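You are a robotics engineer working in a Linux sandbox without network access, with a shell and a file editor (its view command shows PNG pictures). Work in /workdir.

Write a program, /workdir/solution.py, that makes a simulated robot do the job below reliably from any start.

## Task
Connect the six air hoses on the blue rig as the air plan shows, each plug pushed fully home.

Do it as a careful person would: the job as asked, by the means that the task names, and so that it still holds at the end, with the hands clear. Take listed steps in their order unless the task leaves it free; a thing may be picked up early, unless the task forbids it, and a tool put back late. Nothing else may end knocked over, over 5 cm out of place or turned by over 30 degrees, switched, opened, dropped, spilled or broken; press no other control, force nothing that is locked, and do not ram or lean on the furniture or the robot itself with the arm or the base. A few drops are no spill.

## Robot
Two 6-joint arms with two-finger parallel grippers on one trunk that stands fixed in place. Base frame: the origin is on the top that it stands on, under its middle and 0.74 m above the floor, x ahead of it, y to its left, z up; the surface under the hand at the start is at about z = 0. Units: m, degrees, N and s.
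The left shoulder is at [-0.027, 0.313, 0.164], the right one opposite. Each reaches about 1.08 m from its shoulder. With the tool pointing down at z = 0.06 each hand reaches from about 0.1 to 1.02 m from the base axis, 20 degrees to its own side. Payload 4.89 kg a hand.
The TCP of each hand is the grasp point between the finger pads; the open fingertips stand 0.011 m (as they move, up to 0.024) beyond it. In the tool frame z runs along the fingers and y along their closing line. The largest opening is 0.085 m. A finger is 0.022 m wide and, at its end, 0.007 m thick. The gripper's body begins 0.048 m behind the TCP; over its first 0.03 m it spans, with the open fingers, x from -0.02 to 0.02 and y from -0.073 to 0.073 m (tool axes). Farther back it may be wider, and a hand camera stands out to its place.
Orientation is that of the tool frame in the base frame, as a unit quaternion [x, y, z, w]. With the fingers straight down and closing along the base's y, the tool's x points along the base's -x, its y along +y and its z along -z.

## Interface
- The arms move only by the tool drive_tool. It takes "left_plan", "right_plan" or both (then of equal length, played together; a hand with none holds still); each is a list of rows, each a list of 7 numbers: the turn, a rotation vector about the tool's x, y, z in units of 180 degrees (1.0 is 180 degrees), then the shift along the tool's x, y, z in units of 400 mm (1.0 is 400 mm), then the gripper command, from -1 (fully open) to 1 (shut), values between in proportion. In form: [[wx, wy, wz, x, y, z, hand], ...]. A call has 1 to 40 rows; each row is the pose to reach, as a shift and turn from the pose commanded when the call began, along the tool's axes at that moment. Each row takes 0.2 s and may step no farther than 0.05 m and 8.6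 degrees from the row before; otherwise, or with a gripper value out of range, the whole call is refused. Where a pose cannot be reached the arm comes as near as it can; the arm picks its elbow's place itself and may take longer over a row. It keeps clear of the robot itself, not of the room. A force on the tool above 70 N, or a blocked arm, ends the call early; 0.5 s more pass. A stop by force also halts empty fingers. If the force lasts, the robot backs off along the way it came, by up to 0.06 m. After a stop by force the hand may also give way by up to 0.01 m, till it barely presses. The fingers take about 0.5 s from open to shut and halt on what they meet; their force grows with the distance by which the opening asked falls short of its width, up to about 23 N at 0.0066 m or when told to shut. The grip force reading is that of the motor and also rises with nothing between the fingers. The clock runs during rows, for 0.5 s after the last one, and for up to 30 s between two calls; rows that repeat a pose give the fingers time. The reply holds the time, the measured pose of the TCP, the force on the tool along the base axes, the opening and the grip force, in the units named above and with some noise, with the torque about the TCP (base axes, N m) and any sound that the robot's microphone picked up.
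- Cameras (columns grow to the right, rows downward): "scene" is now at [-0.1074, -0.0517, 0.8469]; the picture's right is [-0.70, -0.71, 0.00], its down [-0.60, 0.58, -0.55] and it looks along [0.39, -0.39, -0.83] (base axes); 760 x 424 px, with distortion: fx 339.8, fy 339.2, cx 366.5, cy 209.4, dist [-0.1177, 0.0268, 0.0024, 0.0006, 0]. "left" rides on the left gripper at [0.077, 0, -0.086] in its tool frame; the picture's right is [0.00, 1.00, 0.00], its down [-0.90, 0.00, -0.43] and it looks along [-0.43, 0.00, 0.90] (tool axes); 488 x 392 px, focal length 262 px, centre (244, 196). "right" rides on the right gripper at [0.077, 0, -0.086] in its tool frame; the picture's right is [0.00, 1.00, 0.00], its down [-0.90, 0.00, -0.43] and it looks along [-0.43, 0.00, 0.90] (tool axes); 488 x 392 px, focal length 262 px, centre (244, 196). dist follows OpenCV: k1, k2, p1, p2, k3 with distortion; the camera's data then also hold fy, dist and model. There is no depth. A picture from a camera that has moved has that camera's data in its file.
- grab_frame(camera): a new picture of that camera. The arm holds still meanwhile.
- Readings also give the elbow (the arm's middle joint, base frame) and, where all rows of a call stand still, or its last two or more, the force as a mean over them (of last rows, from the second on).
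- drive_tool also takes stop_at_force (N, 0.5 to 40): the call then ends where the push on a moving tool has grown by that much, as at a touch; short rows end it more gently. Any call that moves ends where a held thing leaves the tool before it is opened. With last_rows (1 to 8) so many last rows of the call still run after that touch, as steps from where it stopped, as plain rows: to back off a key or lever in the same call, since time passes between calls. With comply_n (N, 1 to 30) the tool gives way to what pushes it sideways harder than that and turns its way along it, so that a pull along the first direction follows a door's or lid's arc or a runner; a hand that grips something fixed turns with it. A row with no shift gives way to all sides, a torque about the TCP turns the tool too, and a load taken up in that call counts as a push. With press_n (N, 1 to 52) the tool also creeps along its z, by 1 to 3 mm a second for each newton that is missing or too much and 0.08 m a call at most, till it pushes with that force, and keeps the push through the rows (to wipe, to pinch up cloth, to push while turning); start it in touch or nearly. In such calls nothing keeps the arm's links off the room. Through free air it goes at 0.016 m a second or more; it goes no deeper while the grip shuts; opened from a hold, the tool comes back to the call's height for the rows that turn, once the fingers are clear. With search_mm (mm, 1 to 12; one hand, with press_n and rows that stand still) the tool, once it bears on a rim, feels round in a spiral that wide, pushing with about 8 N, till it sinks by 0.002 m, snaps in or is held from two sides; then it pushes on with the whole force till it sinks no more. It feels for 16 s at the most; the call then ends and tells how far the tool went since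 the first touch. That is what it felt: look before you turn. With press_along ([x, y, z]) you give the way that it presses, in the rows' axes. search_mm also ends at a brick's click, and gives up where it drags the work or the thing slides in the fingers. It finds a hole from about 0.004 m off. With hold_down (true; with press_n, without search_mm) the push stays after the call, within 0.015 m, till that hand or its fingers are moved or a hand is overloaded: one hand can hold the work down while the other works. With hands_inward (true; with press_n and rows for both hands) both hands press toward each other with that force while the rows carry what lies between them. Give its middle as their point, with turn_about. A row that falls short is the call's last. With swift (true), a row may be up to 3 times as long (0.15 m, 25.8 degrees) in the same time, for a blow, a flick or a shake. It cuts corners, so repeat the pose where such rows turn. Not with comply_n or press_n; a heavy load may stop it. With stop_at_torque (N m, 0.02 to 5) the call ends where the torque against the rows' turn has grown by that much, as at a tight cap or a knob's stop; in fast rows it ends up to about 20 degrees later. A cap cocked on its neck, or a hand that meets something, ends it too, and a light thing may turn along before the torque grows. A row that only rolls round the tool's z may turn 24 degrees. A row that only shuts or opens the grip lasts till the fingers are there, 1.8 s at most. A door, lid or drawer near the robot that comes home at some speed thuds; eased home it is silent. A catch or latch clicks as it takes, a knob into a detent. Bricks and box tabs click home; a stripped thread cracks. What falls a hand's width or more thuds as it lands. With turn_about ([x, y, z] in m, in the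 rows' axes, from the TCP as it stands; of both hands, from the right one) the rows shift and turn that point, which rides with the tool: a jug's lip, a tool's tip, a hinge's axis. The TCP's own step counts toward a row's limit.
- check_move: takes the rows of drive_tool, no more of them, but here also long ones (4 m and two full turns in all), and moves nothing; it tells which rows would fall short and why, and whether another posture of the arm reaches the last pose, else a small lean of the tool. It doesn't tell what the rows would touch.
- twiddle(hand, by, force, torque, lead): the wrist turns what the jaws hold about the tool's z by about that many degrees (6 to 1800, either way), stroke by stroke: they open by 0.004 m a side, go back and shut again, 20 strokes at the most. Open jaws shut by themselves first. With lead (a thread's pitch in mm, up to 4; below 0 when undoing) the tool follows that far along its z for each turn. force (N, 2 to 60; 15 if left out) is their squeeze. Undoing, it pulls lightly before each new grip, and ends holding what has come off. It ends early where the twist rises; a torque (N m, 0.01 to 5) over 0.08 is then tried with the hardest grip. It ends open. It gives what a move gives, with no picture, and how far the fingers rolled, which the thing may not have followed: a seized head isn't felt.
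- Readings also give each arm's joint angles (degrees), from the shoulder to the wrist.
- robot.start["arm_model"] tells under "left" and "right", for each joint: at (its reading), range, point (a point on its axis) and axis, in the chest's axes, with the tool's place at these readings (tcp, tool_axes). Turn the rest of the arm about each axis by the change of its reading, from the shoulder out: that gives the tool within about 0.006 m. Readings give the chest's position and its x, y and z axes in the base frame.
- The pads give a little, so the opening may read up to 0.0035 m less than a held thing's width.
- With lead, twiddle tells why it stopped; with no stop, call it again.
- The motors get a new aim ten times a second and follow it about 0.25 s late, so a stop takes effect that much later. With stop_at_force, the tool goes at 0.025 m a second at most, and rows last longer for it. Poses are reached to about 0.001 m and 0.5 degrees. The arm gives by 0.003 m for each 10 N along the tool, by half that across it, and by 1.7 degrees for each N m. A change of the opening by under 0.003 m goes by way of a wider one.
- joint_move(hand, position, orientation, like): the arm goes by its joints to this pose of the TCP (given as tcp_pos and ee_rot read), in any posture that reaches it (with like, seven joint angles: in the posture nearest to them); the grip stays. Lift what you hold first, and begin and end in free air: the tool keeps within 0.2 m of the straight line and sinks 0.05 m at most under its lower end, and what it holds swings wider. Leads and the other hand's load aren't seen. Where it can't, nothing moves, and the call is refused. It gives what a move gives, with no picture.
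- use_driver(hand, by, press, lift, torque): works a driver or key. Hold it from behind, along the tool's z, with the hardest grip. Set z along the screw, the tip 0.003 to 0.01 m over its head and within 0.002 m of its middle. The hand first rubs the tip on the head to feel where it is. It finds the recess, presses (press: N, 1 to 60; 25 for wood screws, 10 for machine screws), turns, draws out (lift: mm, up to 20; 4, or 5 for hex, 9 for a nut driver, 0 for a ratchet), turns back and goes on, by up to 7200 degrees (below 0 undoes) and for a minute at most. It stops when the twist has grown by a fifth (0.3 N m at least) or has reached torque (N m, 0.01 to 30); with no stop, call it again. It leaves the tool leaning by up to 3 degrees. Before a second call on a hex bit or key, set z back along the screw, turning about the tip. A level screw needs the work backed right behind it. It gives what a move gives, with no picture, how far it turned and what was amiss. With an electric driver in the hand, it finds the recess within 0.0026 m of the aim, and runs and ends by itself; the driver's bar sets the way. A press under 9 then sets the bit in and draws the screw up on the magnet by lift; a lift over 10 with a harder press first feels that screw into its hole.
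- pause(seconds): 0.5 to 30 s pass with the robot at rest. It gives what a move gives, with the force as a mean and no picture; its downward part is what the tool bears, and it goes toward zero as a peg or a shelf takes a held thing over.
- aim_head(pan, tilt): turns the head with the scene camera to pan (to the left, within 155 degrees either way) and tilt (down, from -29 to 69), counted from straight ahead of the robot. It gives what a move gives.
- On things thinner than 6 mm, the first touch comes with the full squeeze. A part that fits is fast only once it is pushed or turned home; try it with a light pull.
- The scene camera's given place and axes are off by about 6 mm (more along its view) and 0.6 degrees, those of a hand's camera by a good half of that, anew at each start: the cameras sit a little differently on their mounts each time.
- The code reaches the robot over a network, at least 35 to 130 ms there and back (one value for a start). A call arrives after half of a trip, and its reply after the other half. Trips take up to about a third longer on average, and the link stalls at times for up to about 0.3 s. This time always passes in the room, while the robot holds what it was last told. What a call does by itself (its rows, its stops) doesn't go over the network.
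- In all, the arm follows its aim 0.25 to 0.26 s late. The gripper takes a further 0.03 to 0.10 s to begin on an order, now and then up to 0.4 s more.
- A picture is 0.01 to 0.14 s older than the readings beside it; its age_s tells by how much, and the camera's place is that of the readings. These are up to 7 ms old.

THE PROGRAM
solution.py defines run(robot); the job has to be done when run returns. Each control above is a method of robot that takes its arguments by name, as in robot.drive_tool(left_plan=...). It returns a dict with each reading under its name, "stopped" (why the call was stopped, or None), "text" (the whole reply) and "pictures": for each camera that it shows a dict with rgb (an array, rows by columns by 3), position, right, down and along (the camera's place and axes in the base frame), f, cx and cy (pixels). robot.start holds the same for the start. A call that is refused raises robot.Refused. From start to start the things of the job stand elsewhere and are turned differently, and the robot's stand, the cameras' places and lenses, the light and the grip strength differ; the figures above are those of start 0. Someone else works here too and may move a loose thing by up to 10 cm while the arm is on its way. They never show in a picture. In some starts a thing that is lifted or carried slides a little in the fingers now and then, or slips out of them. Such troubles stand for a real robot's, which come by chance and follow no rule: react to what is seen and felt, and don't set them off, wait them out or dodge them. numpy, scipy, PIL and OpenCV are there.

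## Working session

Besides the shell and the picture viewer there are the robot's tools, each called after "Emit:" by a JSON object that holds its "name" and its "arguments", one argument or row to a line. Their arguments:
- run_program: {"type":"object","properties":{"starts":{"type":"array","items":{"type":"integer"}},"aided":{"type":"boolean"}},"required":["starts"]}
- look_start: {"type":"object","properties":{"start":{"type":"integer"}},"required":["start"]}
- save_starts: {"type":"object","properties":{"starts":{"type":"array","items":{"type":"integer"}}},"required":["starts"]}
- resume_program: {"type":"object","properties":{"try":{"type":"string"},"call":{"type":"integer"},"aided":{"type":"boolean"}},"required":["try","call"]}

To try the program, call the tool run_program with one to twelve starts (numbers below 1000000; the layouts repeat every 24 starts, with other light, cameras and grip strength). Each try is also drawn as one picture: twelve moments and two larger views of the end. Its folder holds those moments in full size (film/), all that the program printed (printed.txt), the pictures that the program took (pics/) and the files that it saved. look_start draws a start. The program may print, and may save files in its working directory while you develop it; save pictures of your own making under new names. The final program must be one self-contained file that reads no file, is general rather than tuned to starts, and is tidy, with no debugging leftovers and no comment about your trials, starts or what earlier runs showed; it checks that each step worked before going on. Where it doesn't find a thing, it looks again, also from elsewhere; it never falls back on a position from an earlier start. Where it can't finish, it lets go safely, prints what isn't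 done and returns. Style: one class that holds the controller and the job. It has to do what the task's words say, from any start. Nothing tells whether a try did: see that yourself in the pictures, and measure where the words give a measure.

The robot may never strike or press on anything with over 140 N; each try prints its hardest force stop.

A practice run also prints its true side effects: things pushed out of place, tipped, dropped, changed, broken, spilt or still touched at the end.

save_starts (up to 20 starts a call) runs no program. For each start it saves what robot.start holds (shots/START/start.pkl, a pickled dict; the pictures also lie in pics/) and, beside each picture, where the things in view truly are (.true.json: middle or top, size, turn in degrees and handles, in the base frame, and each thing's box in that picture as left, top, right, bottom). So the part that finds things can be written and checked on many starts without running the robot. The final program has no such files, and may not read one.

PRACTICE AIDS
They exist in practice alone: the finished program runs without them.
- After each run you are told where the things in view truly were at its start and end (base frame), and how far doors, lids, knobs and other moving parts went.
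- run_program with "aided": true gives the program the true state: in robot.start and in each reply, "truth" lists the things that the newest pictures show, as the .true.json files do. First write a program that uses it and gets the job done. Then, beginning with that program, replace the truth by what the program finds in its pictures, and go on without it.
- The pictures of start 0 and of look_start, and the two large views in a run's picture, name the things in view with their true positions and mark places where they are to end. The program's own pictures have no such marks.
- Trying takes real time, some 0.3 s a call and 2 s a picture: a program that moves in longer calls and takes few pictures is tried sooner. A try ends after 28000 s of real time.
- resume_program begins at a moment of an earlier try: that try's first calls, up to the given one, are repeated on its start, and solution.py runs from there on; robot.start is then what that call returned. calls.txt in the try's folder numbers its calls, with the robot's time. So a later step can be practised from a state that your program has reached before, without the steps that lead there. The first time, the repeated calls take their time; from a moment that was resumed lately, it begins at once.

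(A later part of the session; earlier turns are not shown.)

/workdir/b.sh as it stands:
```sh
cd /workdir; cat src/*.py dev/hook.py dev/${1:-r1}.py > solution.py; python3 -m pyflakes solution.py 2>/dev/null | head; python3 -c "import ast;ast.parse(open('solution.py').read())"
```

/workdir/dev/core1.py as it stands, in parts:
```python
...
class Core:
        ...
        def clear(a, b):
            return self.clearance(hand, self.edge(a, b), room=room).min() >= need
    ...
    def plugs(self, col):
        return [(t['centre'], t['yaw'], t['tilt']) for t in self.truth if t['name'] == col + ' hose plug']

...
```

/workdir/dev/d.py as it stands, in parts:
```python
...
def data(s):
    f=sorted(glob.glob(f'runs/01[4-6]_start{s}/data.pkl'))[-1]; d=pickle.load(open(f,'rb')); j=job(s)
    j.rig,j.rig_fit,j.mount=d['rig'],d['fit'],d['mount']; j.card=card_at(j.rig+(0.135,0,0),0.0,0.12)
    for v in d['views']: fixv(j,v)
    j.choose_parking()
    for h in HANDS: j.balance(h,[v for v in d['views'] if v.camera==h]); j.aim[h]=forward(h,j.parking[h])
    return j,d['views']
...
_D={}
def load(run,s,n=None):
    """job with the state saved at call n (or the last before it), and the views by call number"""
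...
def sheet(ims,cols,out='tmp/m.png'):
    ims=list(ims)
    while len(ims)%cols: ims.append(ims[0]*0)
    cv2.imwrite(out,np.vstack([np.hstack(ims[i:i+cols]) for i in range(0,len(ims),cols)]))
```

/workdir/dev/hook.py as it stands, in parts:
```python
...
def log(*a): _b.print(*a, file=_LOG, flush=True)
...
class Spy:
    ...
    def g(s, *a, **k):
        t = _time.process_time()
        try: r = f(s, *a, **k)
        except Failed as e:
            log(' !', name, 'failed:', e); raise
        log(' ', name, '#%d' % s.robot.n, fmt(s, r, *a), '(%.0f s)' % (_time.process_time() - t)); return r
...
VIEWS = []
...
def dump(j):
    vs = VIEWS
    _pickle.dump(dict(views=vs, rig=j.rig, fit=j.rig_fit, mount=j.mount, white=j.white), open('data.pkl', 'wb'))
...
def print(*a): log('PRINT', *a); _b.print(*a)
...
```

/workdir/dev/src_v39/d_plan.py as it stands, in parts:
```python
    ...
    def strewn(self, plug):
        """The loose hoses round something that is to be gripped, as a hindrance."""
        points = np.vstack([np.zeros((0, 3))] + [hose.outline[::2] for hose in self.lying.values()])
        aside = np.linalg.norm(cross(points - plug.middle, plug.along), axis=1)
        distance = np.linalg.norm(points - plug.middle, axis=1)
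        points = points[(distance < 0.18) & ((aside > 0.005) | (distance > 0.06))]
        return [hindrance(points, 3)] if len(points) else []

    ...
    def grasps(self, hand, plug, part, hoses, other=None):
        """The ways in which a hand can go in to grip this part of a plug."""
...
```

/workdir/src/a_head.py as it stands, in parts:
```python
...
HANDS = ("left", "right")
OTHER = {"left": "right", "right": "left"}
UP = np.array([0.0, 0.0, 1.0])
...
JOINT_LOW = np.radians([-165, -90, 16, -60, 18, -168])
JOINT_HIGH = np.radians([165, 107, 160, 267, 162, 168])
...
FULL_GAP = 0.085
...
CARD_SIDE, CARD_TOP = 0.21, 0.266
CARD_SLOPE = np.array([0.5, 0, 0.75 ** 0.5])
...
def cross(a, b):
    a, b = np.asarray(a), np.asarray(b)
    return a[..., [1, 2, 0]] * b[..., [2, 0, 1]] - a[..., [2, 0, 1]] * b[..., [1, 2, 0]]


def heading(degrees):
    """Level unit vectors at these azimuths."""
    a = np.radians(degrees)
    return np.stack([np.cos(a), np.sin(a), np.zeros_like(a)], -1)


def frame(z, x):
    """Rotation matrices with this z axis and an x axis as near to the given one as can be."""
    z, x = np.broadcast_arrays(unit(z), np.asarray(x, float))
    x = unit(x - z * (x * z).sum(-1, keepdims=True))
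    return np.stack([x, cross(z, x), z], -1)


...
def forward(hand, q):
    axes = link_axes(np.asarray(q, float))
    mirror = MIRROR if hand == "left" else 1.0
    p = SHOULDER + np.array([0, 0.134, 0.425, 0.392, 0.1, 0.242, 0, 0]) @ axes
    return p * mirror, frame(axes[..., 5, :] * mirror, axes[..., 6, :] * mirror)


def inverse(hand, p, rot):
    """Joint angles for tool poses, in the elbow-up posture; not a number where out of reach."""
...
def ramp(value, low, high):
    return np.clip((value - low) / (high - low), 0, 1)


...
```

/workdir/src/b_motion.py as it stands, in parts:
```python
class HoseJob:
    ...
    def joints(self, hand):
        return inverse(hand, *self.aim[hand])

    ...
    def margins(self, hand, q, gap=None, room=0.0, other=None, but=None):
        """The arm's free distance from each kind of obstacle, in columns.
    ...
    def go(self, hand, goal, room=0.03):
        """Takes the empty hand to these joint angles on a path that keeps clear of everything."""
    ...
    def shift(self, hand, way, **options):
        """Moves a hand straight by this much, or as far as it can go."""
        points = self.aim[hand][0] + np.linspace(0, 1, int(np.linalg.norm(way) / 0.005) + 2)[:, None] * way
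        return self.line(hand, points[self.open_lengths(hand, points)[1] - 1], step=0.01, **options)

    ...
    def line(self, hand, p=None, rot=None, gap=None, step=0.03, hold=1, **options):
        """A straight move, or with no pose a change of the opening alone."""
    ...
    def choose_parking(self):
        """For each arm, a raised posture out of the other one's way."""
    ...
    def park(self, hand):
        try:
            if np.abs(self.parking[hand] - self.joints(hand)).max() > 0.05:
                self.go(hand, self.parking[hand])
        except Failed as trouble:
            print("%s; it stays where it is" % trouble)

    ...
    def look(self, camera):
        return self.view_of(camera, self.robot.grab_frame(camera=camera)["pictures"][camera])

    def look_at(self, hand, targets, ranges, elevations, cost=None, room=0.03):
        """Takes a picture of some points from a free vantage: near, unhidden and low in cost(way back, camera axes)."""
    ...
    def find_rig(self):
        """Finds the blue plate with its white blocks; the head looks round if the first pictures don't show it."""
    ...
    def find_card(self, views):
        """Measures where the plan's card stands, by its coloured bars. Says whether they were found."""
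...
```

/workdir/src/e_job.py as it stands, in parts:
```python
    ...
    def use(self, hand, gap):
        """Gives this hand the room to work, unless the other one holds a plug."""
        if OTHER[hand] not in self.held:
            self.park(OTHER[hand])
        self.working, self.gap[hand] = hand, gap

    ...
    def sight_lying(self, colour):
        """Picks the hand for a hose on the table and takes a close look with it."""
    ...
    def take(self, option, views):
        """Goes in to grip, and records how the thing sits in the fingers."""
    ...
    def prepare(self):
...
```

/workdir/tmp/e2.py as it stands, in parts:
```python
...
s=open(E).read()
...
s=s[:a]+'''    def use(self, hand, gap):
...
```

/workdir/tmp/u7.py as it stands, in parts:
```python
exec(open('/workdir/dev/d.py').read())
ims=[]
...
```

```bash
cd /workdir; cat > dev/x4.py <<'E'
class Done(BaseException): pass
def hooked(s):
    for v in VIEWS:
        for t in v.truth or []:
            if t['name'].endswith('air hose'):
                P = np.array(t['corners'])[2:] - s.rig
                if ((P[:, 0] > 0.12) & (np.abs(P[:, 1]) < 0.34) & (P[:, 2] > 0.011)).any(): return t['name'].split()[0], P.mean(0) + s.rig
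def hold_card(s, hand, side):
    card = s.card; up = card.axes @ CARD_SLOPE; out = side * card.axes[:, 1]; best = []
    for w, a, f in product((0.07, 0.1, 0.13, 0.17, 0.21), (0, 15, 30, 45, 60), (1, -1)):
        z = -out * np.cos(np.radians(a)) - up * np.sin(np.radians(a)); rot = frame(z, f * up)
        p = card.place + out * (CARD_SIDE - 0.008) + up * w
        q = inverse(hand, p - np.array([[0], [0.04], [0.08]]) * z, rot[None]); m = s.margins(hand, q, 0.04, other=s.parking[OTHER[hand]])
        m[:2, 6] = 1
        if m.min() > 0.003: best.append((w + 0.001 * a - min(m.min(), 0.03), w, a, f, p, rot, q))
    best.sort(key=lambda b: b[0]); log('card grips', [b[1:4] for b in best[:6]])
    _, w, a, f, p, rot, q = best[0]
    s.use(hand, 0.04); s.go(hand, q[2], 0.02); log('pic', s.look(hand).n)
    s.line(hand, p, step=0.005, stop_at_force=5); log('pic', s.look(hand).n)
    s.line(hand, gap=0.0, hold=2); log('card gap', s.state[hand + '_finger_gap'], s.state[hand + '_contact_force'])
def card_test(s):
    s.prepare(); colour, c = hooked(s); side = np.sign(c[1] - s.rig[1]); hand = 'left' if side > 0 else 'right'; o = OTHER[hand]
    s.find_card(s.overview)
    h, views = s.sight_lying(colour)
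    hose = s.lying[colour]; hose.plugs = sorted(hose.plugs, key=lambda p: -side * p.shoulder[1])[:1]
    s.park(h)
    hold_card(s, o, -side); s.use = lambda hand, gap: s.gap.__setitem__(hand, gap)
    opts = sorted(s.grasps(hand, hose.plugs[0], 'sleeve', s.strewn(hose.plugs[0]), s.joints(o)), key=lambda g: g.cost + 2 * (1 + (g.frame @ g.axes)[2, 2]))
    s.take(opts[0], views); del s.held[hand]
    corner = s.card.place + side * (CARD_SIDE - 0.02) * s.card.axes[:, 1]
    def tr(tag):
        st = s.state; v = s.look(hand); s.state = st
        log('X', tag, 'pic', v.n, 'tcp', (s.aim[hand][0] - corner).round(3), 'F', st.get(hand + '_mean force', st[hand + '_contact_force']), 'Fo', st[o + '_contact_force'], st[hand + '_finger_gap'], st[o + '_finger_gap'], bool(st['stopped']),
            [(np.array(t['corners']) - corner).round(3).tolist() for t in v.truth or [] if t['name'] == colour + ' air hose'])
    tr('start'); s.line(hand, s.aim[hand][0] + 0.03 * UP, step=0.005, stop_at_force=8)
    p, rot = s.aim[hand]; r = np.linalg.norm((p - corner)[:2]); a0 = np.degrees(np.arctan2(side * (p - corner)[1], -(p - corner)[0]))
    far = 40 if side < 0 and s.rig[1] < -0.5 else 55
    for a in np.linspace(a0, far, 4)[1:]:
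        d = heading(180 - side * a); turn = frame(UP, heading(-side * (a - a0)))
        s.line(hand, corner + r * d + p[2] * UP, turn @ rot, step=0.01, stop_at_force=8, hold=3)
    tr('swung')
    for k in range(16):
        ok = s.shift(hand, 0.012 * d + 0.003 * UP, stop_at_force=20, hold=3); tr('out%d' % k)
        F = np.linalg.norm(s.state[hand + '_contact_force'])
        if F > 30 or s.state[hand + '_finger_gap'] < 0.002: break
    s.line(hand, gap=0.03, hold=2); s.shift(hand, 0.1 * UP)
    s.gap[hand] = FULL_GAP; v = s.look_at(hand, np.array([corner, corner + 0.1 * d]), (0.25, 0.3), (45, 60, 75)); log('end pic', v and v.n)
    s.line(o, gap=0.04, hold=2); s.line(o, s.aim[o][0] - 0.08 * s.aim[o][1][:, 2], step=0.01)
def scan(s):
    s.find_rig(); s.choose_parking()
    for h in HANDS: s.park(h)
    out = []
    def check(hand, path, tag):
        p0, r0 = s.aim[hand]; P, Rr = forward(hand, path)
        rows = np.column_stack([Rotation.from_matrix(r0.T @ Rr).as_rotvec() / np.pi, (P - p0) @ r0 / 0.4, np.full(len(P), 0.4)])
        try: t = s.robot.r.check_move(**{hand + '_plan': rows.tolist()})['text']
        except s.robot.Refused as e: t = 'REFUSED ' + str(e)
        out.append((hand, tag, path, t, s.joints(OTHER[hand])))
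        if len(out) < 4: log(t[:600])
    hand = 'left'; q0 = s.joints(hand)
    for roll in range(-165, 166, 15):
        for bend in (20, 90, 170):
            for a, b in ((120, 165), (60, 15)):
                qa = np.r_[q0[:3], np.radians([bend, a, roll])]; qb = qa.copy(); qb[4] = np.radians(b)
                check(hand, np.vstack([np.linspace(q0, qa, 17)[1:], np.linspace(qa, qb, 25)[1:]]), 'swing')
    rng = np.random.default_rng(1); n = 0
    while n < 500:
        hand = HANDS[n % 2]; q = rng.uniform(JOINT_LOW, JOINT_HIGH); q[0] = rng.uniform(-0.5, 2.4); q[1] = rng.uniform(-1.1, 0.9)
        path = np.linspace(s.joints(hand), q, 41)[1:]; m = s.margins(hand, path)
        if m[:, [0, 2, 3, 7, 8]].min() > 0 and m[:, [2, 3, 7, 8]].min() < 0.04: check(hand, path, 'random'); n += 1
    _pickle.dump(out, open('scan.pkl', 'wb'))
def run(robot):
    import traceback
    robot = Spy(robot); j = HoseJob(robot)
    try:
        j.find_rig()
        if abs(j.rig[1] + 0.06) < 0.02: scan(j)
        else: card_test(j)
    except BaseException: log(traceback.format_exc())
    finally: dump(j)
    log('done %.0f s' % (_time.time() - robot.t0), j.seated)
E
sh b.sh x4
```

```text
(no output)
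```

Emit:
{"name": "run_program", "arguments": {
  "starts": [9,0,3,8,12],
  "aided": true
}}

```text
start 9: the program ran to its end; ended at 72 s after 640 calls; force stops 0; side effects: none; picture: runs/040_start9/film.png
truly, at the start (base frame, m): blue air hose middle [0.138, -0.263, 0.007]; blue hose plug middle [0.029, -0.259, 0.007], turned -80.0 degrees; black air hose middle [0.346, 0.174, 0.004]; black hose plug middle [0.238, 0.161, 0.008], turned -72.0 degrees; black hose plug middle [0.252, 0.119, 0.007], turned -72.0 degrees; green air hose middle [0.153, 0.156, 0.004]; green hose plug middle [0.067, 0.225, 0.007], turned -116.0 degrees; green hose plug middle [0.047, 0.184, 0.007], turned -117.0 degrees; yellow air hose middle [0.295, -0.422, 0.004]; yellow hose plug middle [0.191, -0.459, 0.007], turned -59.0 degrees; yellow hose plug middle [0.215, -0.498, 0.007], turned -59.0 degrees; orange air hose middle [0.287, -0.275, 0.004]; orange hose plug middle [0.177, -0.265, 0.007], turned -83.0 degrees; orange hose plug middle [0.183, -0.311, 0.007], turned -83.0 degrees; red air hose middle [0.276, 0.245, 0.004]; red hose plug middle [0.168, 0.27, 0.007], turned -91.0 degrees
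truly, at the end (base frame, m): blue air hose middle [0.138, -0.263, 0.007]; blue hose plug middle [0.029, -0.259, 0.007], turned -80.0 degrees; blue hose plug middle [0.037, -0.304, 0.007], turned -80.0 degrees; black air hose middle [0.346, 0.174, 0.004]; black hose plug middle [0.238, 0.161, 0.008], turned -72.0 degrees; black hose plug middle [0.252, 0.119, 0.007], turned -72.0 degrees; green air hose middle [0.153, 0.156, 0.004]; green hose plug middle [0.067, 0.225, 0.007], turned -116.0 degrees; green hose plug middle [0.047, 0.184, 0.007], turned -117.0 degrees; yellow air hose middle [0.295, -0.422, 0.004]; orange air hose middle [0.287, -0.275, 0.004]; orange hose plug middle [0.177, -0.265, 0.007], turned -83.0 degrees; red air hose middle [0.276, 0.245, 0.004]; red hose plug middle [0.168, 0.27, 0.007], turned -91.0 degrees; red hose plug middle [0.17, 0.223, 0.007], turned -91.0 degrees

start 0: the program ran to its end; ended at 145 s after 49 calls; force stops 0; side effects: none; picture: runs/040_start0/film.png
truly, at the start (base frame, m): blue air hose middle [0.415, -0.853, 0.008]; blue hose plug middle [0.305, -0.837, 0.008], turned -88.0 degrees; blue hose plug middle [0.31, -0.879, 0.007], turned -88.0 degrees; black air hose middle [0.412, -0.353, 0.004]; black hose plug middle [0.306, -0.326, 0.007], turned -92.0 degrees; black hose plug middle [0.304, -0.372, 0.007], turned -92.0 degrees; green air hose middle [0.285, -0.188, 0.004]; green hose plug middle [0.178, -0.167, 0.007], turned -89.0 degrees; green hose plug middle [0.179, -0.213, 0.007], turned -89.0 degrees; yellow air hose middle [0.278, -0.849, 0.007]; yellow hose plug middle [0.172, -0.833, 0.007], turned -56.0 degrees; yellow hose plug middle [0.199, -0.872, 0.007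], turned -54.0 degrees; orange air hose middle [0.4, -0.817, 0.006]; orange hose plug middle [0.309, -0.76, 0.007], turned -110.0 degrees; orange hose plug middle [0.296, -0.788, 0.007], turned -117.0 degrees; red air hose middle [0.29, -0.277, 0.004]
truly, at the end (base frame, m): blue air hose middle [0.415, -0.853, 0.008]; blue hose plug middle [0.305, -0.837, 0.008], turned -88.0 degrees; blue hose plug middle [0.31, -0.879, 0.007], turned -88.0 degrees; black air hose middle [0.412, -0.353, 0.004]; black hose plug middle [0.306, -0.326, 0.007], turned -92.0 degrees; black hose plug middle [0.304, -0.372, 0.007], turned -92.0 degrees; green air hose middle [0.285, -0.188, 0.004]; green hose plug middle [0.178, -0.167, 0.007], turned -89.0 degrees; green hose plug middle [0.179, -0.213, 0.007], turned -89.0 degrees; yellow air hose middle [0.278, -0.849, 0.007]; yellow hose plug middle [0.172, -0.833, 0.007], turned -56.0 degrees; yellow hose plug middle [0.199, -0.872, 0.007], turned -54.0 degrees; orange air hose middle [0.4, -0.817, 0.006]; orange hose plug middle [0.309, -0.76, 0.007], turned -110.0 degrees; orange hose plug middle [0.296, -0.788, 0.007], turned -117.0 degrees; red air hose middle [0.29, -0.277, 0.004]

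start 3: the program ran to its end; ended at 118 s after 42 calls; force stops 0; side effects: none; picture: runs/040_start3/film.png
truly, at the start (base frame, m): blue air hose middle [0.305, -0.674, 0.004]; blue hose plug middle [0.204, -0.631, 0.007], turned -101.0 degrees; blue hose plug middle [0.195, -0.676, 0.007], turned -101.0 degrees; black air hose middle [0.48, -0.146, 0.007]; black hose plug middle [0.373, -0.123, 0.007], turned -90.0 degrees; black hose plug middle [0.374, -0.169, 0.007], turned -90.0 degrees; green air hose middle [0.272, 0.008, 0.008]; green hose plug middle [0.165, -0.003, 0.007], turned -73.0 degrees; green hose plug middle [0.178, -0.047, 0.007], turned -73.0 degrees; yellow air hose middle [0.389, -0.737, 0.004]; yellow hose plug middle [0.279, -0.735, 0.007], turned -79.0 degrees; yellow hose plug middle [0.288, -0.78, 0.007], turned -79.0 degrees; orange air hose middle [0.353, -0.553, 0.004]; orange hose plug middle [0.245, -0.539, 0.007], turned -85.0 degrees; orange hose plug middle [0.248, -0.585, 0.007], turned -85.0 degrees; red air hose middle [0.378, -0.011, 0.004]
truly, at the end (base frame, m): blue air hose middle [0.305, -0.674, 0.004]; blue hose plug middle [0.204, -0.631, 0.007], turned -101.0 degrees; blue hose plug middle [0.195, -0.676, 0.007], turned -101.0 degrees; black air hose middle [0.48, -0.146, 0.007]; black hose plug middle [0.373, -0.123, 0.007], turned -90.0 degrees; black hose plug middle [0.374, -0.169, 0.007], turned -90.0 degrees; green air hose middle [0.272, 0.008, 0.008]; green hose plug middle [0.165, -0.003, 0.007], turned -73.0 degrees; green hose plug middle [0.178, -0.047, 0.007], turned -73.0 degrees; yellow air hose middle [0.389, -0.737, 0.004]; yellow hose plug middle [0.279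, -0.735, 0.007], turned -79.0 degrees; yellow hose plug middle [0.288, -0.78, 0.007], turned -79.0 degrees; orange air hose middle [0.353, -0.553, 0.004]; orange hose plug middle [0.248, -0.585, 0.007], turned -85.0 degrees; red air hose middle [0.378, -0.011, 0.004]; red hose plug middle [0.27, -0.031, 0.007], turned -67.0 degrees

start 8: the program ran to its end; ended at 185 s after 99 calls; force stops 0; side effects: none; picture: runs/040_start8/film.png
truly, at the start (base frame, m): blue air hose middle [0.427, -0.286, 0.007]; blue hose plug middle [0.319, -0.276, 0.007], turned -83.0 degrees; blue hose plug middle [0.322, -0.324, 0.007], turned -81.0 degrees; black air hose middle [0.194, 0.086, 0.043]; black hose plug middle [0.11, 0.127, 0.007], turned -104.0 degrees; black hose plug middle [0.099, 0.083, 0.007], turned -105.0 degrees; green air hose middle [0.219, 0.313, 0.004]; yellow air hose middle [0.408, -0.425, 0.004]; yellow hose plug middle [0.303, -0.395, 0.007], turned -94.0 degrees; yellow hose plug middle [0.3, -0.441, 0.007], turned -94.0 degrees; orange air hose middle [0.184, -0.139, 0.007]; orange hose plug middle [0.086, -0.084, 0.007], turned -89.0 degrees; orange hose plug middle [0.087, -0.13, 0.007], turned -89.0 degrees; red air hose middle [0.379, 0.275, 0.004]; red hose plug middle [0.27, 0.29, 0.007], turned -86.0 degrees; red hose plug middle [0.274, 0.244, 0.007], turned -86.0 degrees
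truly, at the end (base frame, m): blue air hose middle [0.395, -0.334, 0.009]; blue hose plug middle [0.283, -0.385, 0.007], turned -59.0 degrees; blue hose plug middle [0.374, -0.442, 0.01], turned -31.0 degrees; black air hose middle [0.194, 0.086, 0.043]; black hose plug middle [0.11, 0.127, 0.007], turned -104.0 degrees; black hose plug middle [0.099, 0.083, 0.007], turned -105.0 degrees; green air hose middle [0.219, 0.313, 0.004]; yellow air hose middle [0.409, -0.425, 0.004]; yellow hose plug middle [0.303, -0.398, 0.007], turned -91.0 degrees; yellow hose plug middle [0.3, -0.441, 0.007], turned -94.0 degrees; orange air hose middle [0.184, -0.139, 0.007]; orange hose plug middle [0.086, -0.084, 0.007], turned -89.0 degrees; orange hose plug middle [0.087, -0.13, 0.007], turned -89.0 degrees; red air hose middle [0.379, 0.275, 0.004]; red hose plug middle [0.27, 0.29, 0.007], turned -86.0 degrees; red hose plug middle [0.274, 0.244, 0.007], turned -86.0 degrees

start 12: the program ran to its end; ended at 117 s after 48 calls; force stops 0; side effects: none; picture: runs/040_start12/film.png
truly, at the start (base frame, m): blue air hose middle [0.199, -0.281, 0.005]; blue hose plug middle [0.09, -0.259, 0.007], turned -88.0 degrees; blue hose plug middle [0.095, -0.318, 0.007], turned -83.0 degrees; black air hose middle [0.072, 0.14, 0.013]; black hose plug middle [0.006, 0.132, 0.007], turned -109.0 degrees; black hose plug middle [-0.008, 0.088, 0.007], turned -108.0 degrees; green air hose middle [0.29, 0.396, 0.004]; yellow air hose middle [0.088, -0.261, 0.004]; yellow hose plug middle [-0.021, -0.272, 0.007], turned -72.0 degrees; orange air hose middle [0.313, -0.253, 0.005]; orange hose plug middle [0.218, -0.192, 0.007], turned -110.0 degrees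; orange hose plug middle [0.2, -0.261, 0.013], turned -98.0 degrees; red air hose middle [0.288, 0.265, 0.009]; red hose plug middle [0.18, 0.276, 0.007], turned -83.0 degrees; red hose plug middle [0.182, 0.236, 0.007], turned -86.0 degrees; air plan middle [0.448, 0.059, 0.133], turned -89.0 degrees
truly, at the end (base frame, m): blue air hose middle [0.199, -0.281, 0.005]; blue hose plug middle [0.09, -0.259, 0.007], turned -88.0 degrees; black air hose middle [0.072, 0.14, 0.013]; black hose plug middle [0.006, 0.132, 0.007], turned -109.0 degrees; black hose plug middle [-0.008, 0.088, 0.007], turned -108.0 degrees; green air hose middle [0.29, 0.396, 0.004]; green hose plug middle [0.196, 0.452, 0.007], turned -109.0 degrees; green hose plug middle [0.181, 0.408, 0.007], turned -109.0 degrees; yellow air hose middle [0.088, -0.261, 0.004]; yellow hose plug middle [-0.021, -0.272, 0.007], turned -72.0 degrees; yellow hose plug middle [-0.007, -0.315, 0.007], turned -73.0 degrees; orange air hose middle [0.313, -0.253, 0.005]; orange hose plug middle [0.218, -0.192, 0.007], turned -110.0 degrees; orange hose plug middle [0.2, -0.261, 0.013], turned -98.0 degrees; red air hose middle [0.288, 0.265, 0.009]; red hose plug middle [0.18, 0.276, 0.007], turned -83.0 degrees
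```

```bash
cd /workdir; for s in 0 3 12; do echo -- $s; grep "card\|Error\|^X" runs/040_start$s/log.txt | grep -v File| cut -c1-200 | tail -4; done; echo -- 8; grep "card\|Error\|^X\|pic" runs/040_start8/log.txt | cut -c1-270; grep -v "^  " runs/040_start9/log.txt | cut -c1-600 | head -8
```

```text
-- 0
card grips []
    else: card_test(j)
    hold_card(s, o, -side); s.use = lambda hand, gap: s.gap.__setitem__(hand, gap)
IndexError: list index out of range
-- 3
card grips []
    else: card_test(j)
    hold_card(s, o, -side); s.use = lambda hand, gap: s.gap.__setitem__(hand, gap)
IndexError: list index out of range
-- 12
card grips []
    else: card_test(j)
    hold_card(s, o, -side); s.use = lambda hand, gap: s.gap.__setitem__(hand, gap)
IndexError: list index out of range
-- 8
  choose_pick #39 blue l sleeve lean25 f+1 c0.07 from9 fitter left (7 s)
card grips [(0.07, 30, 1), (0.07, 15, 1), (0.07, 30, -1), (0.1, 15, 1), (0.07, 45, 1), (0.07, 45, -1)]
pic 47
pic 49
card gap 0.0029 [0.5, -0.5, -1.5]
X start pic 56 tcp [-0.128 -0.066  0.027] F [0.08, -0.01, -0.02] Fo [-1.0, -0.7, 0.0] 0.0134 0.0029 False [[[-0.117, -0.016, 0.007], [-0.113, -0.064, 0.007], [0.025, -0.038, 0.015], [0.023, -0.004, 0.012]]]
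X swung pic 61 tcp [-0.082 -0.118  0.057] F [-0.18, -0.22, -0.05] Fo [0.1, 0.1, 0.4] 0.0134 0.0029 False [[[-0.117, -0.017, 0.007], [-0.07, -0.109, 0.036], [0.043, -0.037, 0.015], [0.025, -0.001, 0.011]]]
X out0 pic 63 tcp [-0.084 -0.122  0.058] F [-0.32, -0.12, -0.3] Fo [-0.4, 0.6, 0.4] 0.0134 0.0029 False [[[-0.117, -0.017, 0.007], [-0.073, -0.113, 0.037], [0.039, -0.038, 0.018], [0.025, -0.001, 0.011]]]
X out1 pic 65 tcp [-0.086 -0.125  0.059] F [-0.44, -0.09, 0.0] Fo [0.4, 0.8, 0.2] 0.0134 0.0029 False [[[-0.117, -0.016, 0.007], [-0.075, -0.117, 0.039], [0.036, -0.039, 0.02], [0.018, 0.001, 0.008]]]
X out2 pic 67 tcp [-0.088 -0.128  0.06 ] F [-0.15, -0.21, -0.3] Fo [-0.8, 0.6, -0.7] 0.0134 0.0029 False [[[-0.117, -0.016, 0.007], [-0.077, -0.12, 0.04], [0.033, -0.041, 0.023], [0.018, 0.001, 0.009]]]
X out3 pic 69 tcp [-0.091 -0.131  0.061] F [-0.02, 0.33, -0.17] Fo [0.1, 0.0, -0.5] 0.0134 0.0029 False [[[-0.117, -0.015, 0.007], [-0.079, -0.122, 0.041], [0.029, -0.042, 0.024], [0.018, 0.001, 0.009]]]
X out4 pic 71 tcp [-0.092 -0.134  0.062] F [-0.18, 0.41, -0.25] Fo [-1.4, -0.3, -0.3] 0.0134 0.0029 False [[[-0.117, -0.015, 0.007], [-0.081, -0.126, 0.041], [0.026, -0.042, 0.025], [0.017, 0.0, 0.009]]]
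X out5 pic 73 tcp [-0.095 -0.137  0.063] F [0.43, 0.37, -0.33] Fo [-0.3, -0.5, 0.4] 0.0134 0.0029 False [[[-0.118, -0.015, 0.007], [-0.083, -0.129, 0.043], [0.021, -0.043, 0.027], [0.017, 0.0, 0.009]]]
X out6 pic 75 tcp [-0.097 -0.14   0.064] F [0.53, 0.57, -0.28] Fo [-1.0, 0.4, 0.2] 0.0134 0.0029 False [[[-0.117, -0.015, 0.007], [-0.086, -0.132, 0.043], [0.021, -0.038, 0.026], [0.017, 0.0, 0.01]]]
X out7 pic 77 tcp [-0.1   -0.144  0.065] F [0.79, 0.88, -0.46] Fo [0.8, -0.7, 0.3] 0.0134 0.0029 False [[[-0.118, -0.015, 0.007], [-0.088, -0.136, 0.045], [0.012, -0.045, 0.028], [0.016, -0.001, 0.01]]]
X out8 pic 79 tcp [-0.102 -0.147  0.066] F [0.65, 1.07, -0.5] Fo [-0.4, -0.9, 0.2] 0.0134 0.0029 False [[[-0.12, -0.015, 0.007], [-0.09, -0.138, 0.046], [0.016, -0.034, 0.025], [0.014, -0.001, 0.01]]]
X out9 pic 81 tcp [-0.105 -0.15   0.067] F [1.19, 1.23, -0.61] Fo [-0.4, -2.1, 0.5] 0.0134 0.0029 False [[[-0.122, -0.015, 0.007], [-0.093, -0.142, 0.047], [0.011, -0.035, 0.024], [0.012, -0.002, 0.01]]]
X out10 pic 83 tcp [-0.107 -0.153  0.068] F [0.99, 1.43, -0.66] Fo [-1.0, -2.5, 0.3] 0.0134 0.0029 False [[[-0.123, -0.014, 0.007], [-0.095, -0.144, 0.048], [0.007, -0.036, 0.023], [0.005, 0.001, 0.006]]]
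X out11 pic 85 tcp [-0.112 -0.159  0.07 ] F [1.74, 2.33, -1.12] Fo [-1.5, -3.4, 0.1] 0.0134 0.0036 False [[[-0.132, 0.008, 0.007], [-0.1, -0.15, 0.05], [0.001, -0.032, 0.016], [-0.003, 0.001, 0.004]]]
X out12 pic 87 tcp [-0.116 -0.164  0.072] F [2.89, 4.27, -1.58] Fo [-3.4, -5.1, 0.3] 0.0134 0.0035 False [[[-0.165, -0.048, 0.007], [-0.103, -0.155, 0.051], [-0.017, -0.035, 0.019], [-0.028, -0.012, 0.008]]]
X out13 pic 89 tcp [-0.118 -0.166  0.072] F [3.4, 3.5, -2.4] Fo [-2.9, -4.4, -0.3] 0.0134 0.0035 True [[[-0.153, -0.105, 0.007], [-0.105, -0.156, 0.051], [-0.026, -0.033, 0.017], [-0.043, -0.015, 0.007]]]
X out14 pic 91 tcp [-0.119 -0.166  0.072] F [0.9, 3.4, -1.7] Fo [-1.8, -2.9, 0.9] 0.0134 0.0033 True [[[-0.157, -0.107, 0.007], [-0.107, -0.157, 0.052], [-0.03, -0.033, 0.016], [-0.049, -0.015, 0.006]]]
X out15 pic 93 tcp [-0.12  -0.166  0.072] F [1.6, 2.0, -1.7] Fo [-1.0, -2.8, 1.0] 0.0134 0.0033 True [[[-0.16, -0.109, 0.008], [-0.108, -0.157, 0.052], [-0.034, -0.033, 0.015], [-0.053, -0.015, 0.006]]]
end pic 97
left hand would fall short: row 29 (row 29: the arm would meet the robot's body; short by 0.007 m and 339.0 degrees; another posture of the arm reaches the last pose)
every row is in reach
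every row is in reach
done 174 s {}
```

```bash
cd /workdir; grep "^   #\|BLOCK\|SHORT" runs/040_start8/log.txt | cut -c1-260 | tail -8; cat > tmp/t9.py <<'E'
exec(open('dev/d.py').read())
d=pickle.load(open('runs/040_start8/data.pkl','rb')); V={v.n:v for v in d['views']}
ims=[]
for n in (47,49,61,83,87,97):
    im=V[n].rgb[...,::-1].copy(); cv2.putText(im,str(n),(5,15),0,0.5,(0,255,255),1); ims.append(im)
sheet(ims,3)
out=pickle.load(open('runs/040_start9/scan.pkl','rb'))
tab={}
for hand,tag,path,t,o in out:
    m=re.search(r'\(row (\d+): (.*?); short',t)
    if tag=='swing':
        q=np.degrees(path[-1]).round().astype(int); tab.setdefault((q[4],q[3]),[]).append('%4s'%('-' if not m else ('<' if int(m[1])<16 else int(np.degrees(path[min(int(m[1]),39)][4])))))
for k,v in sorted(tab.items()): print('%3d %3d'%k,''.join(v))
print('       ',''.join('%4d'%r for r in range(-165,166,15)))
E
python3 tmp/t9.py
```

```text
   #88 right rows 4 t 174 F [3.4, 3.5, -2.4] gap 0.0134 {'stop_at_force': 20} ['stopped in row 2 (right hand): the arm was blocked (forearm ']
BLOCK stopped in row 2 (right hand): the arm was blocked (forearm on something outside); the commanded pose is now the measured one | q [-28.5 -20.3 149.5 128.7  89.7 -65.1] tcp [ 0.3478 -0.4223  0.0718] aim [ 0.3452 -0.4272  0.0735] margins [ 0.047  0.234  0.
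   #90 right rows 4 t 175 F [0.9, 3.4, -1.7] gap 0.0134 {'stop_at_force': 20} ['stopped in row 2 (right hand): the arm was blocked (forearm ']
BLOCK stopped in row 2 (right hand): the arm was blocked (forearm on something outside); the commanded pose is now the measured one | q [-29.1 -20.9 149.8 128.2  89.3 -66. ] tcp [ 0.3459 -0.4222  0.0722] aim [ 0.3432 -0.4289  0.0738] margins [ 0.048  0.235  0.
   #92 right rows 4 t 176 F [1.6, 2.0, -1.7] gap 0.0134 {'stop_at_force': 20} ['stopped in row 2 (right hand): the arm was blocked (forearm ']
BLOCK stopped in row 2 (right hand): the arm was blocked (forearm on something outside); the commanded pose is now the measured one | q [-29.3 -21.2 149.9 128.1  89.1 -66.7] tcp [ 0.3451 -0.4224  0.0721] aim [ 0.3413 -0.4288  0.0742] margins [ 0.047  0.235  0.
   #95 right rows 11 t 179 F [-0.1, -0.4, -1.0] gap 0.0298  ['stopped in row 7 (right hand): the arm was blocked (forearm ']
BLOCK stopped in row 7 (right hand): the arm was blocked (forearm on something outside); the commanded pose is now the measured one | q [-29.3 -28.6 143.7 114.5  89.1 -66.6] tcp [ 0.3443 -0.4215  0.1279] aim [ 0.3451 -0.4222  0.172 ] margins [ 0.104  0.251  0.
 15  20    -   -   -   -   -   -   -   -   -   -   -   -   -   -   -   -   -   -   -   -   -   -  35
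 15  90   46  14   -   -   -   -   -   -   -   -   -   -   -   -   -   -   -   -   -   -   -   -   -
 15 170    <   <  58  50  39  28  14   -   -   -   -   -   -   -   -   -   -   -   -   -   -   -   -
165  20  146 163 146 140 142 144 149 159   -   -   -   -   - 163 146 142 142 144 149 159   -   -   -
165  90    - 153 149 149 151 155 163   -   -   -   -   -   - 153 149 149 151 155 163   -   - 165 131
165 170    -   - 149 149 149 153 159 165   -   -   -   -   -   - 149 149 149 151 140 129 121   <   <
        -165-150-135-120-105 -90 -75 -60 -45 -30 -15   0  15  30  45  60  75  90 105 120 135 150 165
```

View /workdir/tmp/m.png

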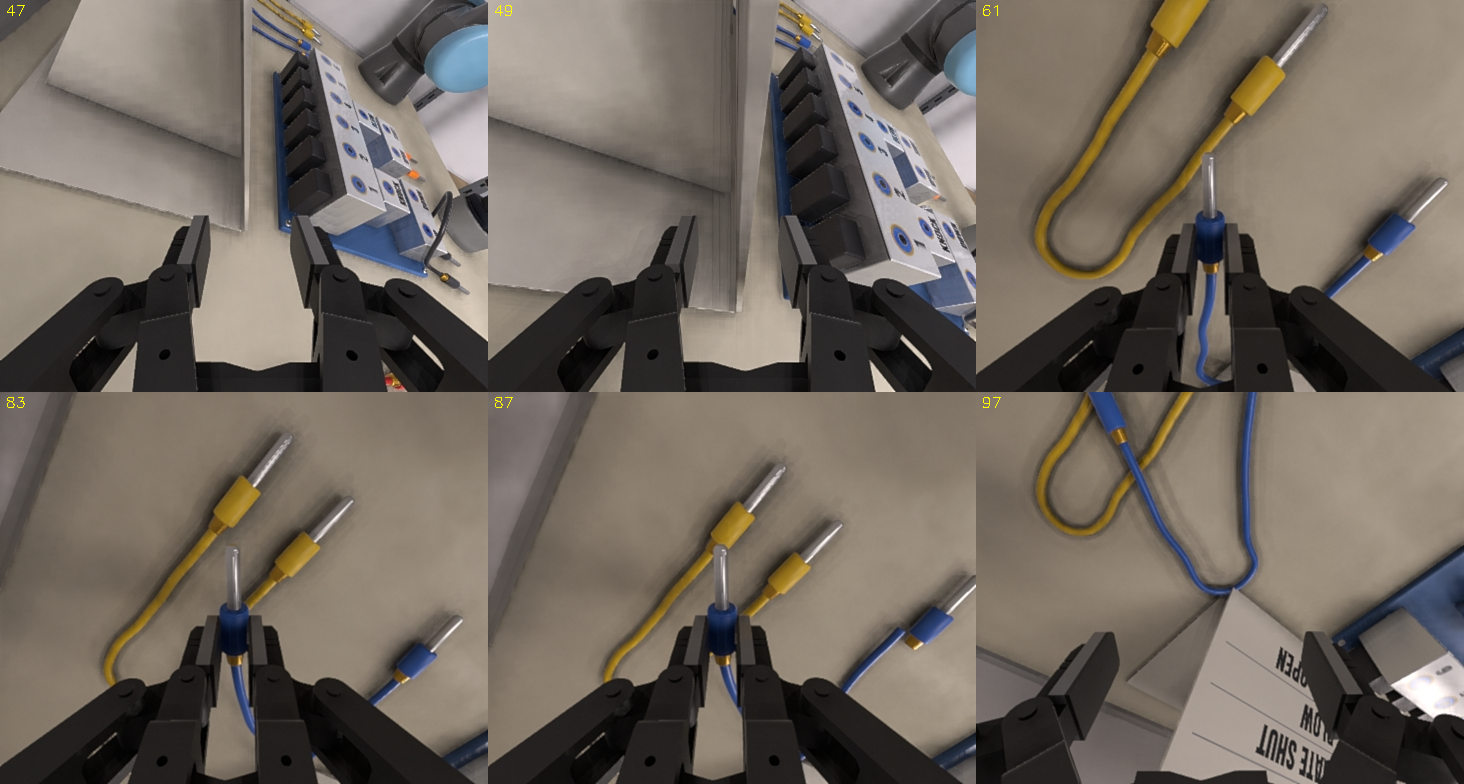

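```bash
cd /workdir; grep "BLOCK" runs/040_start8/log.txt | sed 's/.*margins//' | cut -c1-200| head -1; cat > tmp/t9.py <<'E'
exec(open('dev/d.py').read())
names='table rig mast arm wall shelf card own fore ref seated'.split()
for s,side in ((0,-1),(3,1),(8,-1),(12,1)):
    j,V=load(38,s,60); j.find_card(j.overview); card=j.card; _D.clear()
    for hand in HANDS:
        up = card.axes @ CARD_SLOPE; res={}
        for edge in (-1,1):
            out=edge*card.axes[:,1]
            for w, a, f in product((0.07, 0.1, 0.13, 0.17, 0.21,0.25,0.285), (-30,-15,0, 15, 30, 45, 60,75), (1, -1)):
                z = -out * np.cos(np.radians(a)) - up * np.sin(np.radians(a)); rot = frame(z, f * up)
                p = card.place + out * (CARD_SIDE - 0.008) + up * w
                q = inverse(hand, p - np.array([[0], [0.03], [0.06]]) * z, rot[None]); m = j.margins(hand, q, 0.03, other=j.parking[OTHER[hand]])
                m[:2, 6] = 1; m=m.min(0)[:11]
                res.setdefault('near' if edge==side else 'far',[]).append((round(m.min(),3),names[m.argmin()],w,a,f))
        for y,a,f in product(np.arange(-0.18,0.19,0.06),(-75,-60,-45,-30,0,30,45,60,75),(1,-1)):
            z=-up*np.cos(np.radians(a))+card.axes[:,1]*np.sin(np.radians(a)); rot=frame(z,f*np.cross(z,np.cross(up,card.axes[:,1])))
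            p=card.place+y*card.axes[:,1]+up*0.297
            q = inverse(hand, p - np.array([[0], [0.03], [0.06]]) * z, rot[None]); m = j.margins(hand, q, 0.03, other=j.parking[OTHER[hand]])
            m[:2, 6] = 1; m=m.min(0)[:11]; res.setdefault('top',[]).append((round(m.min(),3),names[m.argmin()],round(y*side,2),a,f))
        for k,v in res.items():
            v.sort(reverse=True); print(s,hand,k,sum(x[0]>0 for x in v),[tuple(float(y) if not isinstance(y,str) else y for y in x) for x in v[:3]])
E
python3 tmp/t9.py
```

```text
 [ 0.047  0.234  0.109  0.379 -0.023  0.069  0.165  0.055  0.114  4.789  0.945] other [ -7.  24. 124. 111.  33.  82.]
0 left near 0 [(-1.0, 'table', 0.285, 75.0, 1.0), (-1.0, 'table', 0.285, 75.0, -1.0), (-1.0, 'table', 0.285, 60.0, 1.0)]
0 left far 2 [(0.001, 'wall', 0.07, 30.0, 1.0), (0.001, 'wall', 0.07, 30.0, -1.0), (-0.011, 'wall', 0.1, 30.0, 1.0)]
0 left top 0 [(-1.0, 'table', 0.18, 75.0, 1.0), (-1.0, 'table', 0.18, 75.0, -1.0), (-1.0, 'table', 0.18, 60.0, 1.0)]
0 right near 0 [(-0.004, 'wall', 0.07, 60.0, -1.0), (-0.008, 'wall', 0.1, 60.0, -1.0), (-0.012, 'wall', 0.13, 60.0, -1.0)]
0 right far 7 [(0.018, 'card', 0.13, 15.0, -1.0), (0.017, 'table', 0.1, 15.0, -1.0), (0.013, 'card', 0.07, 30.0, 1.0)]
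0 right top 0 [(-0.021, 'wall', -0.06, 60.0, 1.0), (-0.026, 'card', -0.0, 75.0, 1.0), (-0.026, 'card', -0.0, 75.0, -1.0)]
3 left far 0 [(-1.0, 'table', 0.285, 75.0, 1.0), (-1.0, 'table', 0.285, 75.0, -1.0), (-1.0, 'table', 0.285, 60.0, 1.0)]
3 left near 16 [(0.013, 'card', 0.17, 30.0, 1.0), (0.013, 'card', 0.17, 30.0, -1.0), (0.013, 'card', 0.13, 30.0, 1.0)]
3 left top 0 [(-0.026, 'card', 0.06, -75.0, 1.0), (-0.029, 'wall', 0.0, -75.0, 1.0), (-0.042, 'wall', 0.18, -60.0, 1.0)]
3 right far 6 [(0.006, 'card', 0.1, 45.0, 1.0), (0.006, 'card', 0.1, 45.0, -1.0), (0.006, 'card', 0.07, 45.0, 1.0)]
3 right near 17 [(0.018, 'fore', 0.13, 0.0, -1.0), (0.018, 'card', 0.13, 15.0, -1.0), (0.017, 'table', 0.1, 15.0, -1.0)]
3 right top 0 [(-0.024, 'card', -0.12, 75.0, 1.0), (-0.024, 'card', -0.12, 75.0, -1.0), (-0.026, 'card', 0.18, 75.0, 1.0)]
8 left near 0 [(-1.0, 'table', 0.285, 75.0, 1.0), (-1.0, 'table', 0.285, 75.0, -1.0), (-1.0, 'table', 0.285, 60.0, 1.0)]
8 left far 29 [(0.018, 'card', 0.25, 15.0, 1.0), (0.018, 'card', 0.25, 15.0, -1.0), (0.018, 'card', 0.21, 15.0, 1.0)]
8 left top 0 [(-0.039, 'wall', -0.18, -60.0, 1.0), (-0.039, 'wall', -0.18, -60.0, -1.0), (-0.041, 'wall', -0.12, -60.0, 1.0)]
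8 right near 0 [(-0.031, 'wall', 0.07, 75.0, 1.0), (-0.031, 'wall', 0.07, 75.0, -1.0), (-0.046, 'wall', 0.1, 75.0, 1.0)]
8 right far 0 [(-0.028, 'wall', 0.07, 75.0, 1.0), (-0.028, 'wall', 0.07, 75.0, -1.0), (-0.041, 'wall', 0.1, 75.0, 1.0)]
8 right top 0 [(-0.051, 'wall', 0.18, -75.0, 1.0), (-0.051, 'wall', 0.18, -75.0, -1.0), (-0.059, 'wall', 0.18, -60.0, 1.0)]
12 left far 0 [(-0.045, 'wall', 0.07, 75.0, 1.0), (-0.045, 'wall', 0.07, 75.0, -1.0), (-0.05, 'wall', 0.07, 60.0, 1.0)]
12 left near 45 [(0.02, 'card', 0.285, 0.0, 1.0), (0.02, 'card', 0.285, 0.0, -1.0), (0.02, 'card', 0.25, 0.0, 1.0)]
12 left top 0 [(-0.002, 'wall', 0.18, -75.0, 1.0), (-0.004, 'wall', 0.18, -75.0, -1.0), (-0.024, 'card', 0.12, -75.0, 1.0)]
12 right far 0 [(-0.002, 'card', 0.07, 60.0, -1.0), (-0.005, 'wall', 0.1, 45.0, 1.0), (-0.005, 'wall', 0.1, 45.0, -1.0)]
12 right near 0 [(-1.0, 'table', 0.285, 75.0, 1.0), (-1.0, 'table', 0.285, 75.0, -1.0), (-1.0, 'table', 0.285, 60.0, 1.0)]
12 right top 0 [(-0.049, 'wall', 0.18, 60.0, 1.0), (-0.049, 'wall', 0.18, 60.0, -1.0), (-0.05, 'wall', 0.12, 60.0, 1.0)]
```

```bash
cd /workdir; cat > tmp/t9.py <<'E'
exec(open('dev/d.py').read())
out=pickle.load(open('runs/040_start9/scan.pkl','rb'))
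j,V=load(39,9,50)
import collections
c=collections.Counter(); rows=[]
for hand,tag,path,t,o in out:
    m=re.search(r'\(row (\d+): (.*?); short',t)
    if tag!='random': continue
    if not m: c[t[:30]]+=1; continue
    k=min(int(m[1]),39); P,Rr=forward(hand,path); r0=forward(hand,2*path[0]-path[1])[1]
    ang=np.degrees(Rotation.from_matrix(r0.T@Rr[:k+1]).magnitude()).max()
    if ang>165: c['wrap']+=1; continue
    c[m[2]]+=1; q=path[k]
    reach=0.425*np.sin(path[:k+1,1])+0.392*np.sin(path[:k+1,1]+path[:k+1,2])+0.1*np.cos(path[:k+1,1]+path[:k+1,2]-path[:k+1,3])
    mg=j.margins(hand,q,0.026,other=o)
    rows.append((m[2][-12:],hand[0],np.degrees(q).round().astype(int).tolist(),mg[[2,3,7,8]].round(3).tolist(),round(float(reach.min()),2)))
print(c)
def lim(q): return 139+8*ramp(q[3],20,80)+16*(((q[5]-67+90)%180-90)/45)**2
rest=[r for r in rows if r[4]>0.04 and r[2][4]<lim(r[2])]
print(len(rows),sum(r[4]<=0.04 for r in rows),len(rest))
for r in sorted(rest)[:50]: print(*r)
E
python3 tmp/t9.py
```

```text
Counter({'every row is in reach': 333, 'wrap': 89, "the arm would meet the robot's body": 35, "the arm can't take that pose from this posture": 30, 'joint 3 at its end (1 is at the shoulder)': 4, 'joint 6 at its end (1 is at the shoulder)': 3, 'joint 1 at its end (1 is at the shoulder)': 2, 'joint 5 at its end (1 is at the shoulder)': 2, 'the arm is stretched': 1, 'joint 4 at its end (1 is at the shoulder)': 1})
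78 58 4
robot's body l [-16, 22, 131, 166, 148, -129] [0.151, 0.371, 0.02, 0.045] 0.34
robot's body l [33, 11, 87, 150, 151, 37] [0.142, 0.302, 0.098, 0.046] 0.33
robot's body l [36, -28, 127, 166, 149, -145] [0.168, 0.278, 0.028, 0.045] 0.23
robot's body r [-13, 5, 29, 161, 150, 44] [0.149, 0.361, 0.199, 0.044] 0.2
```

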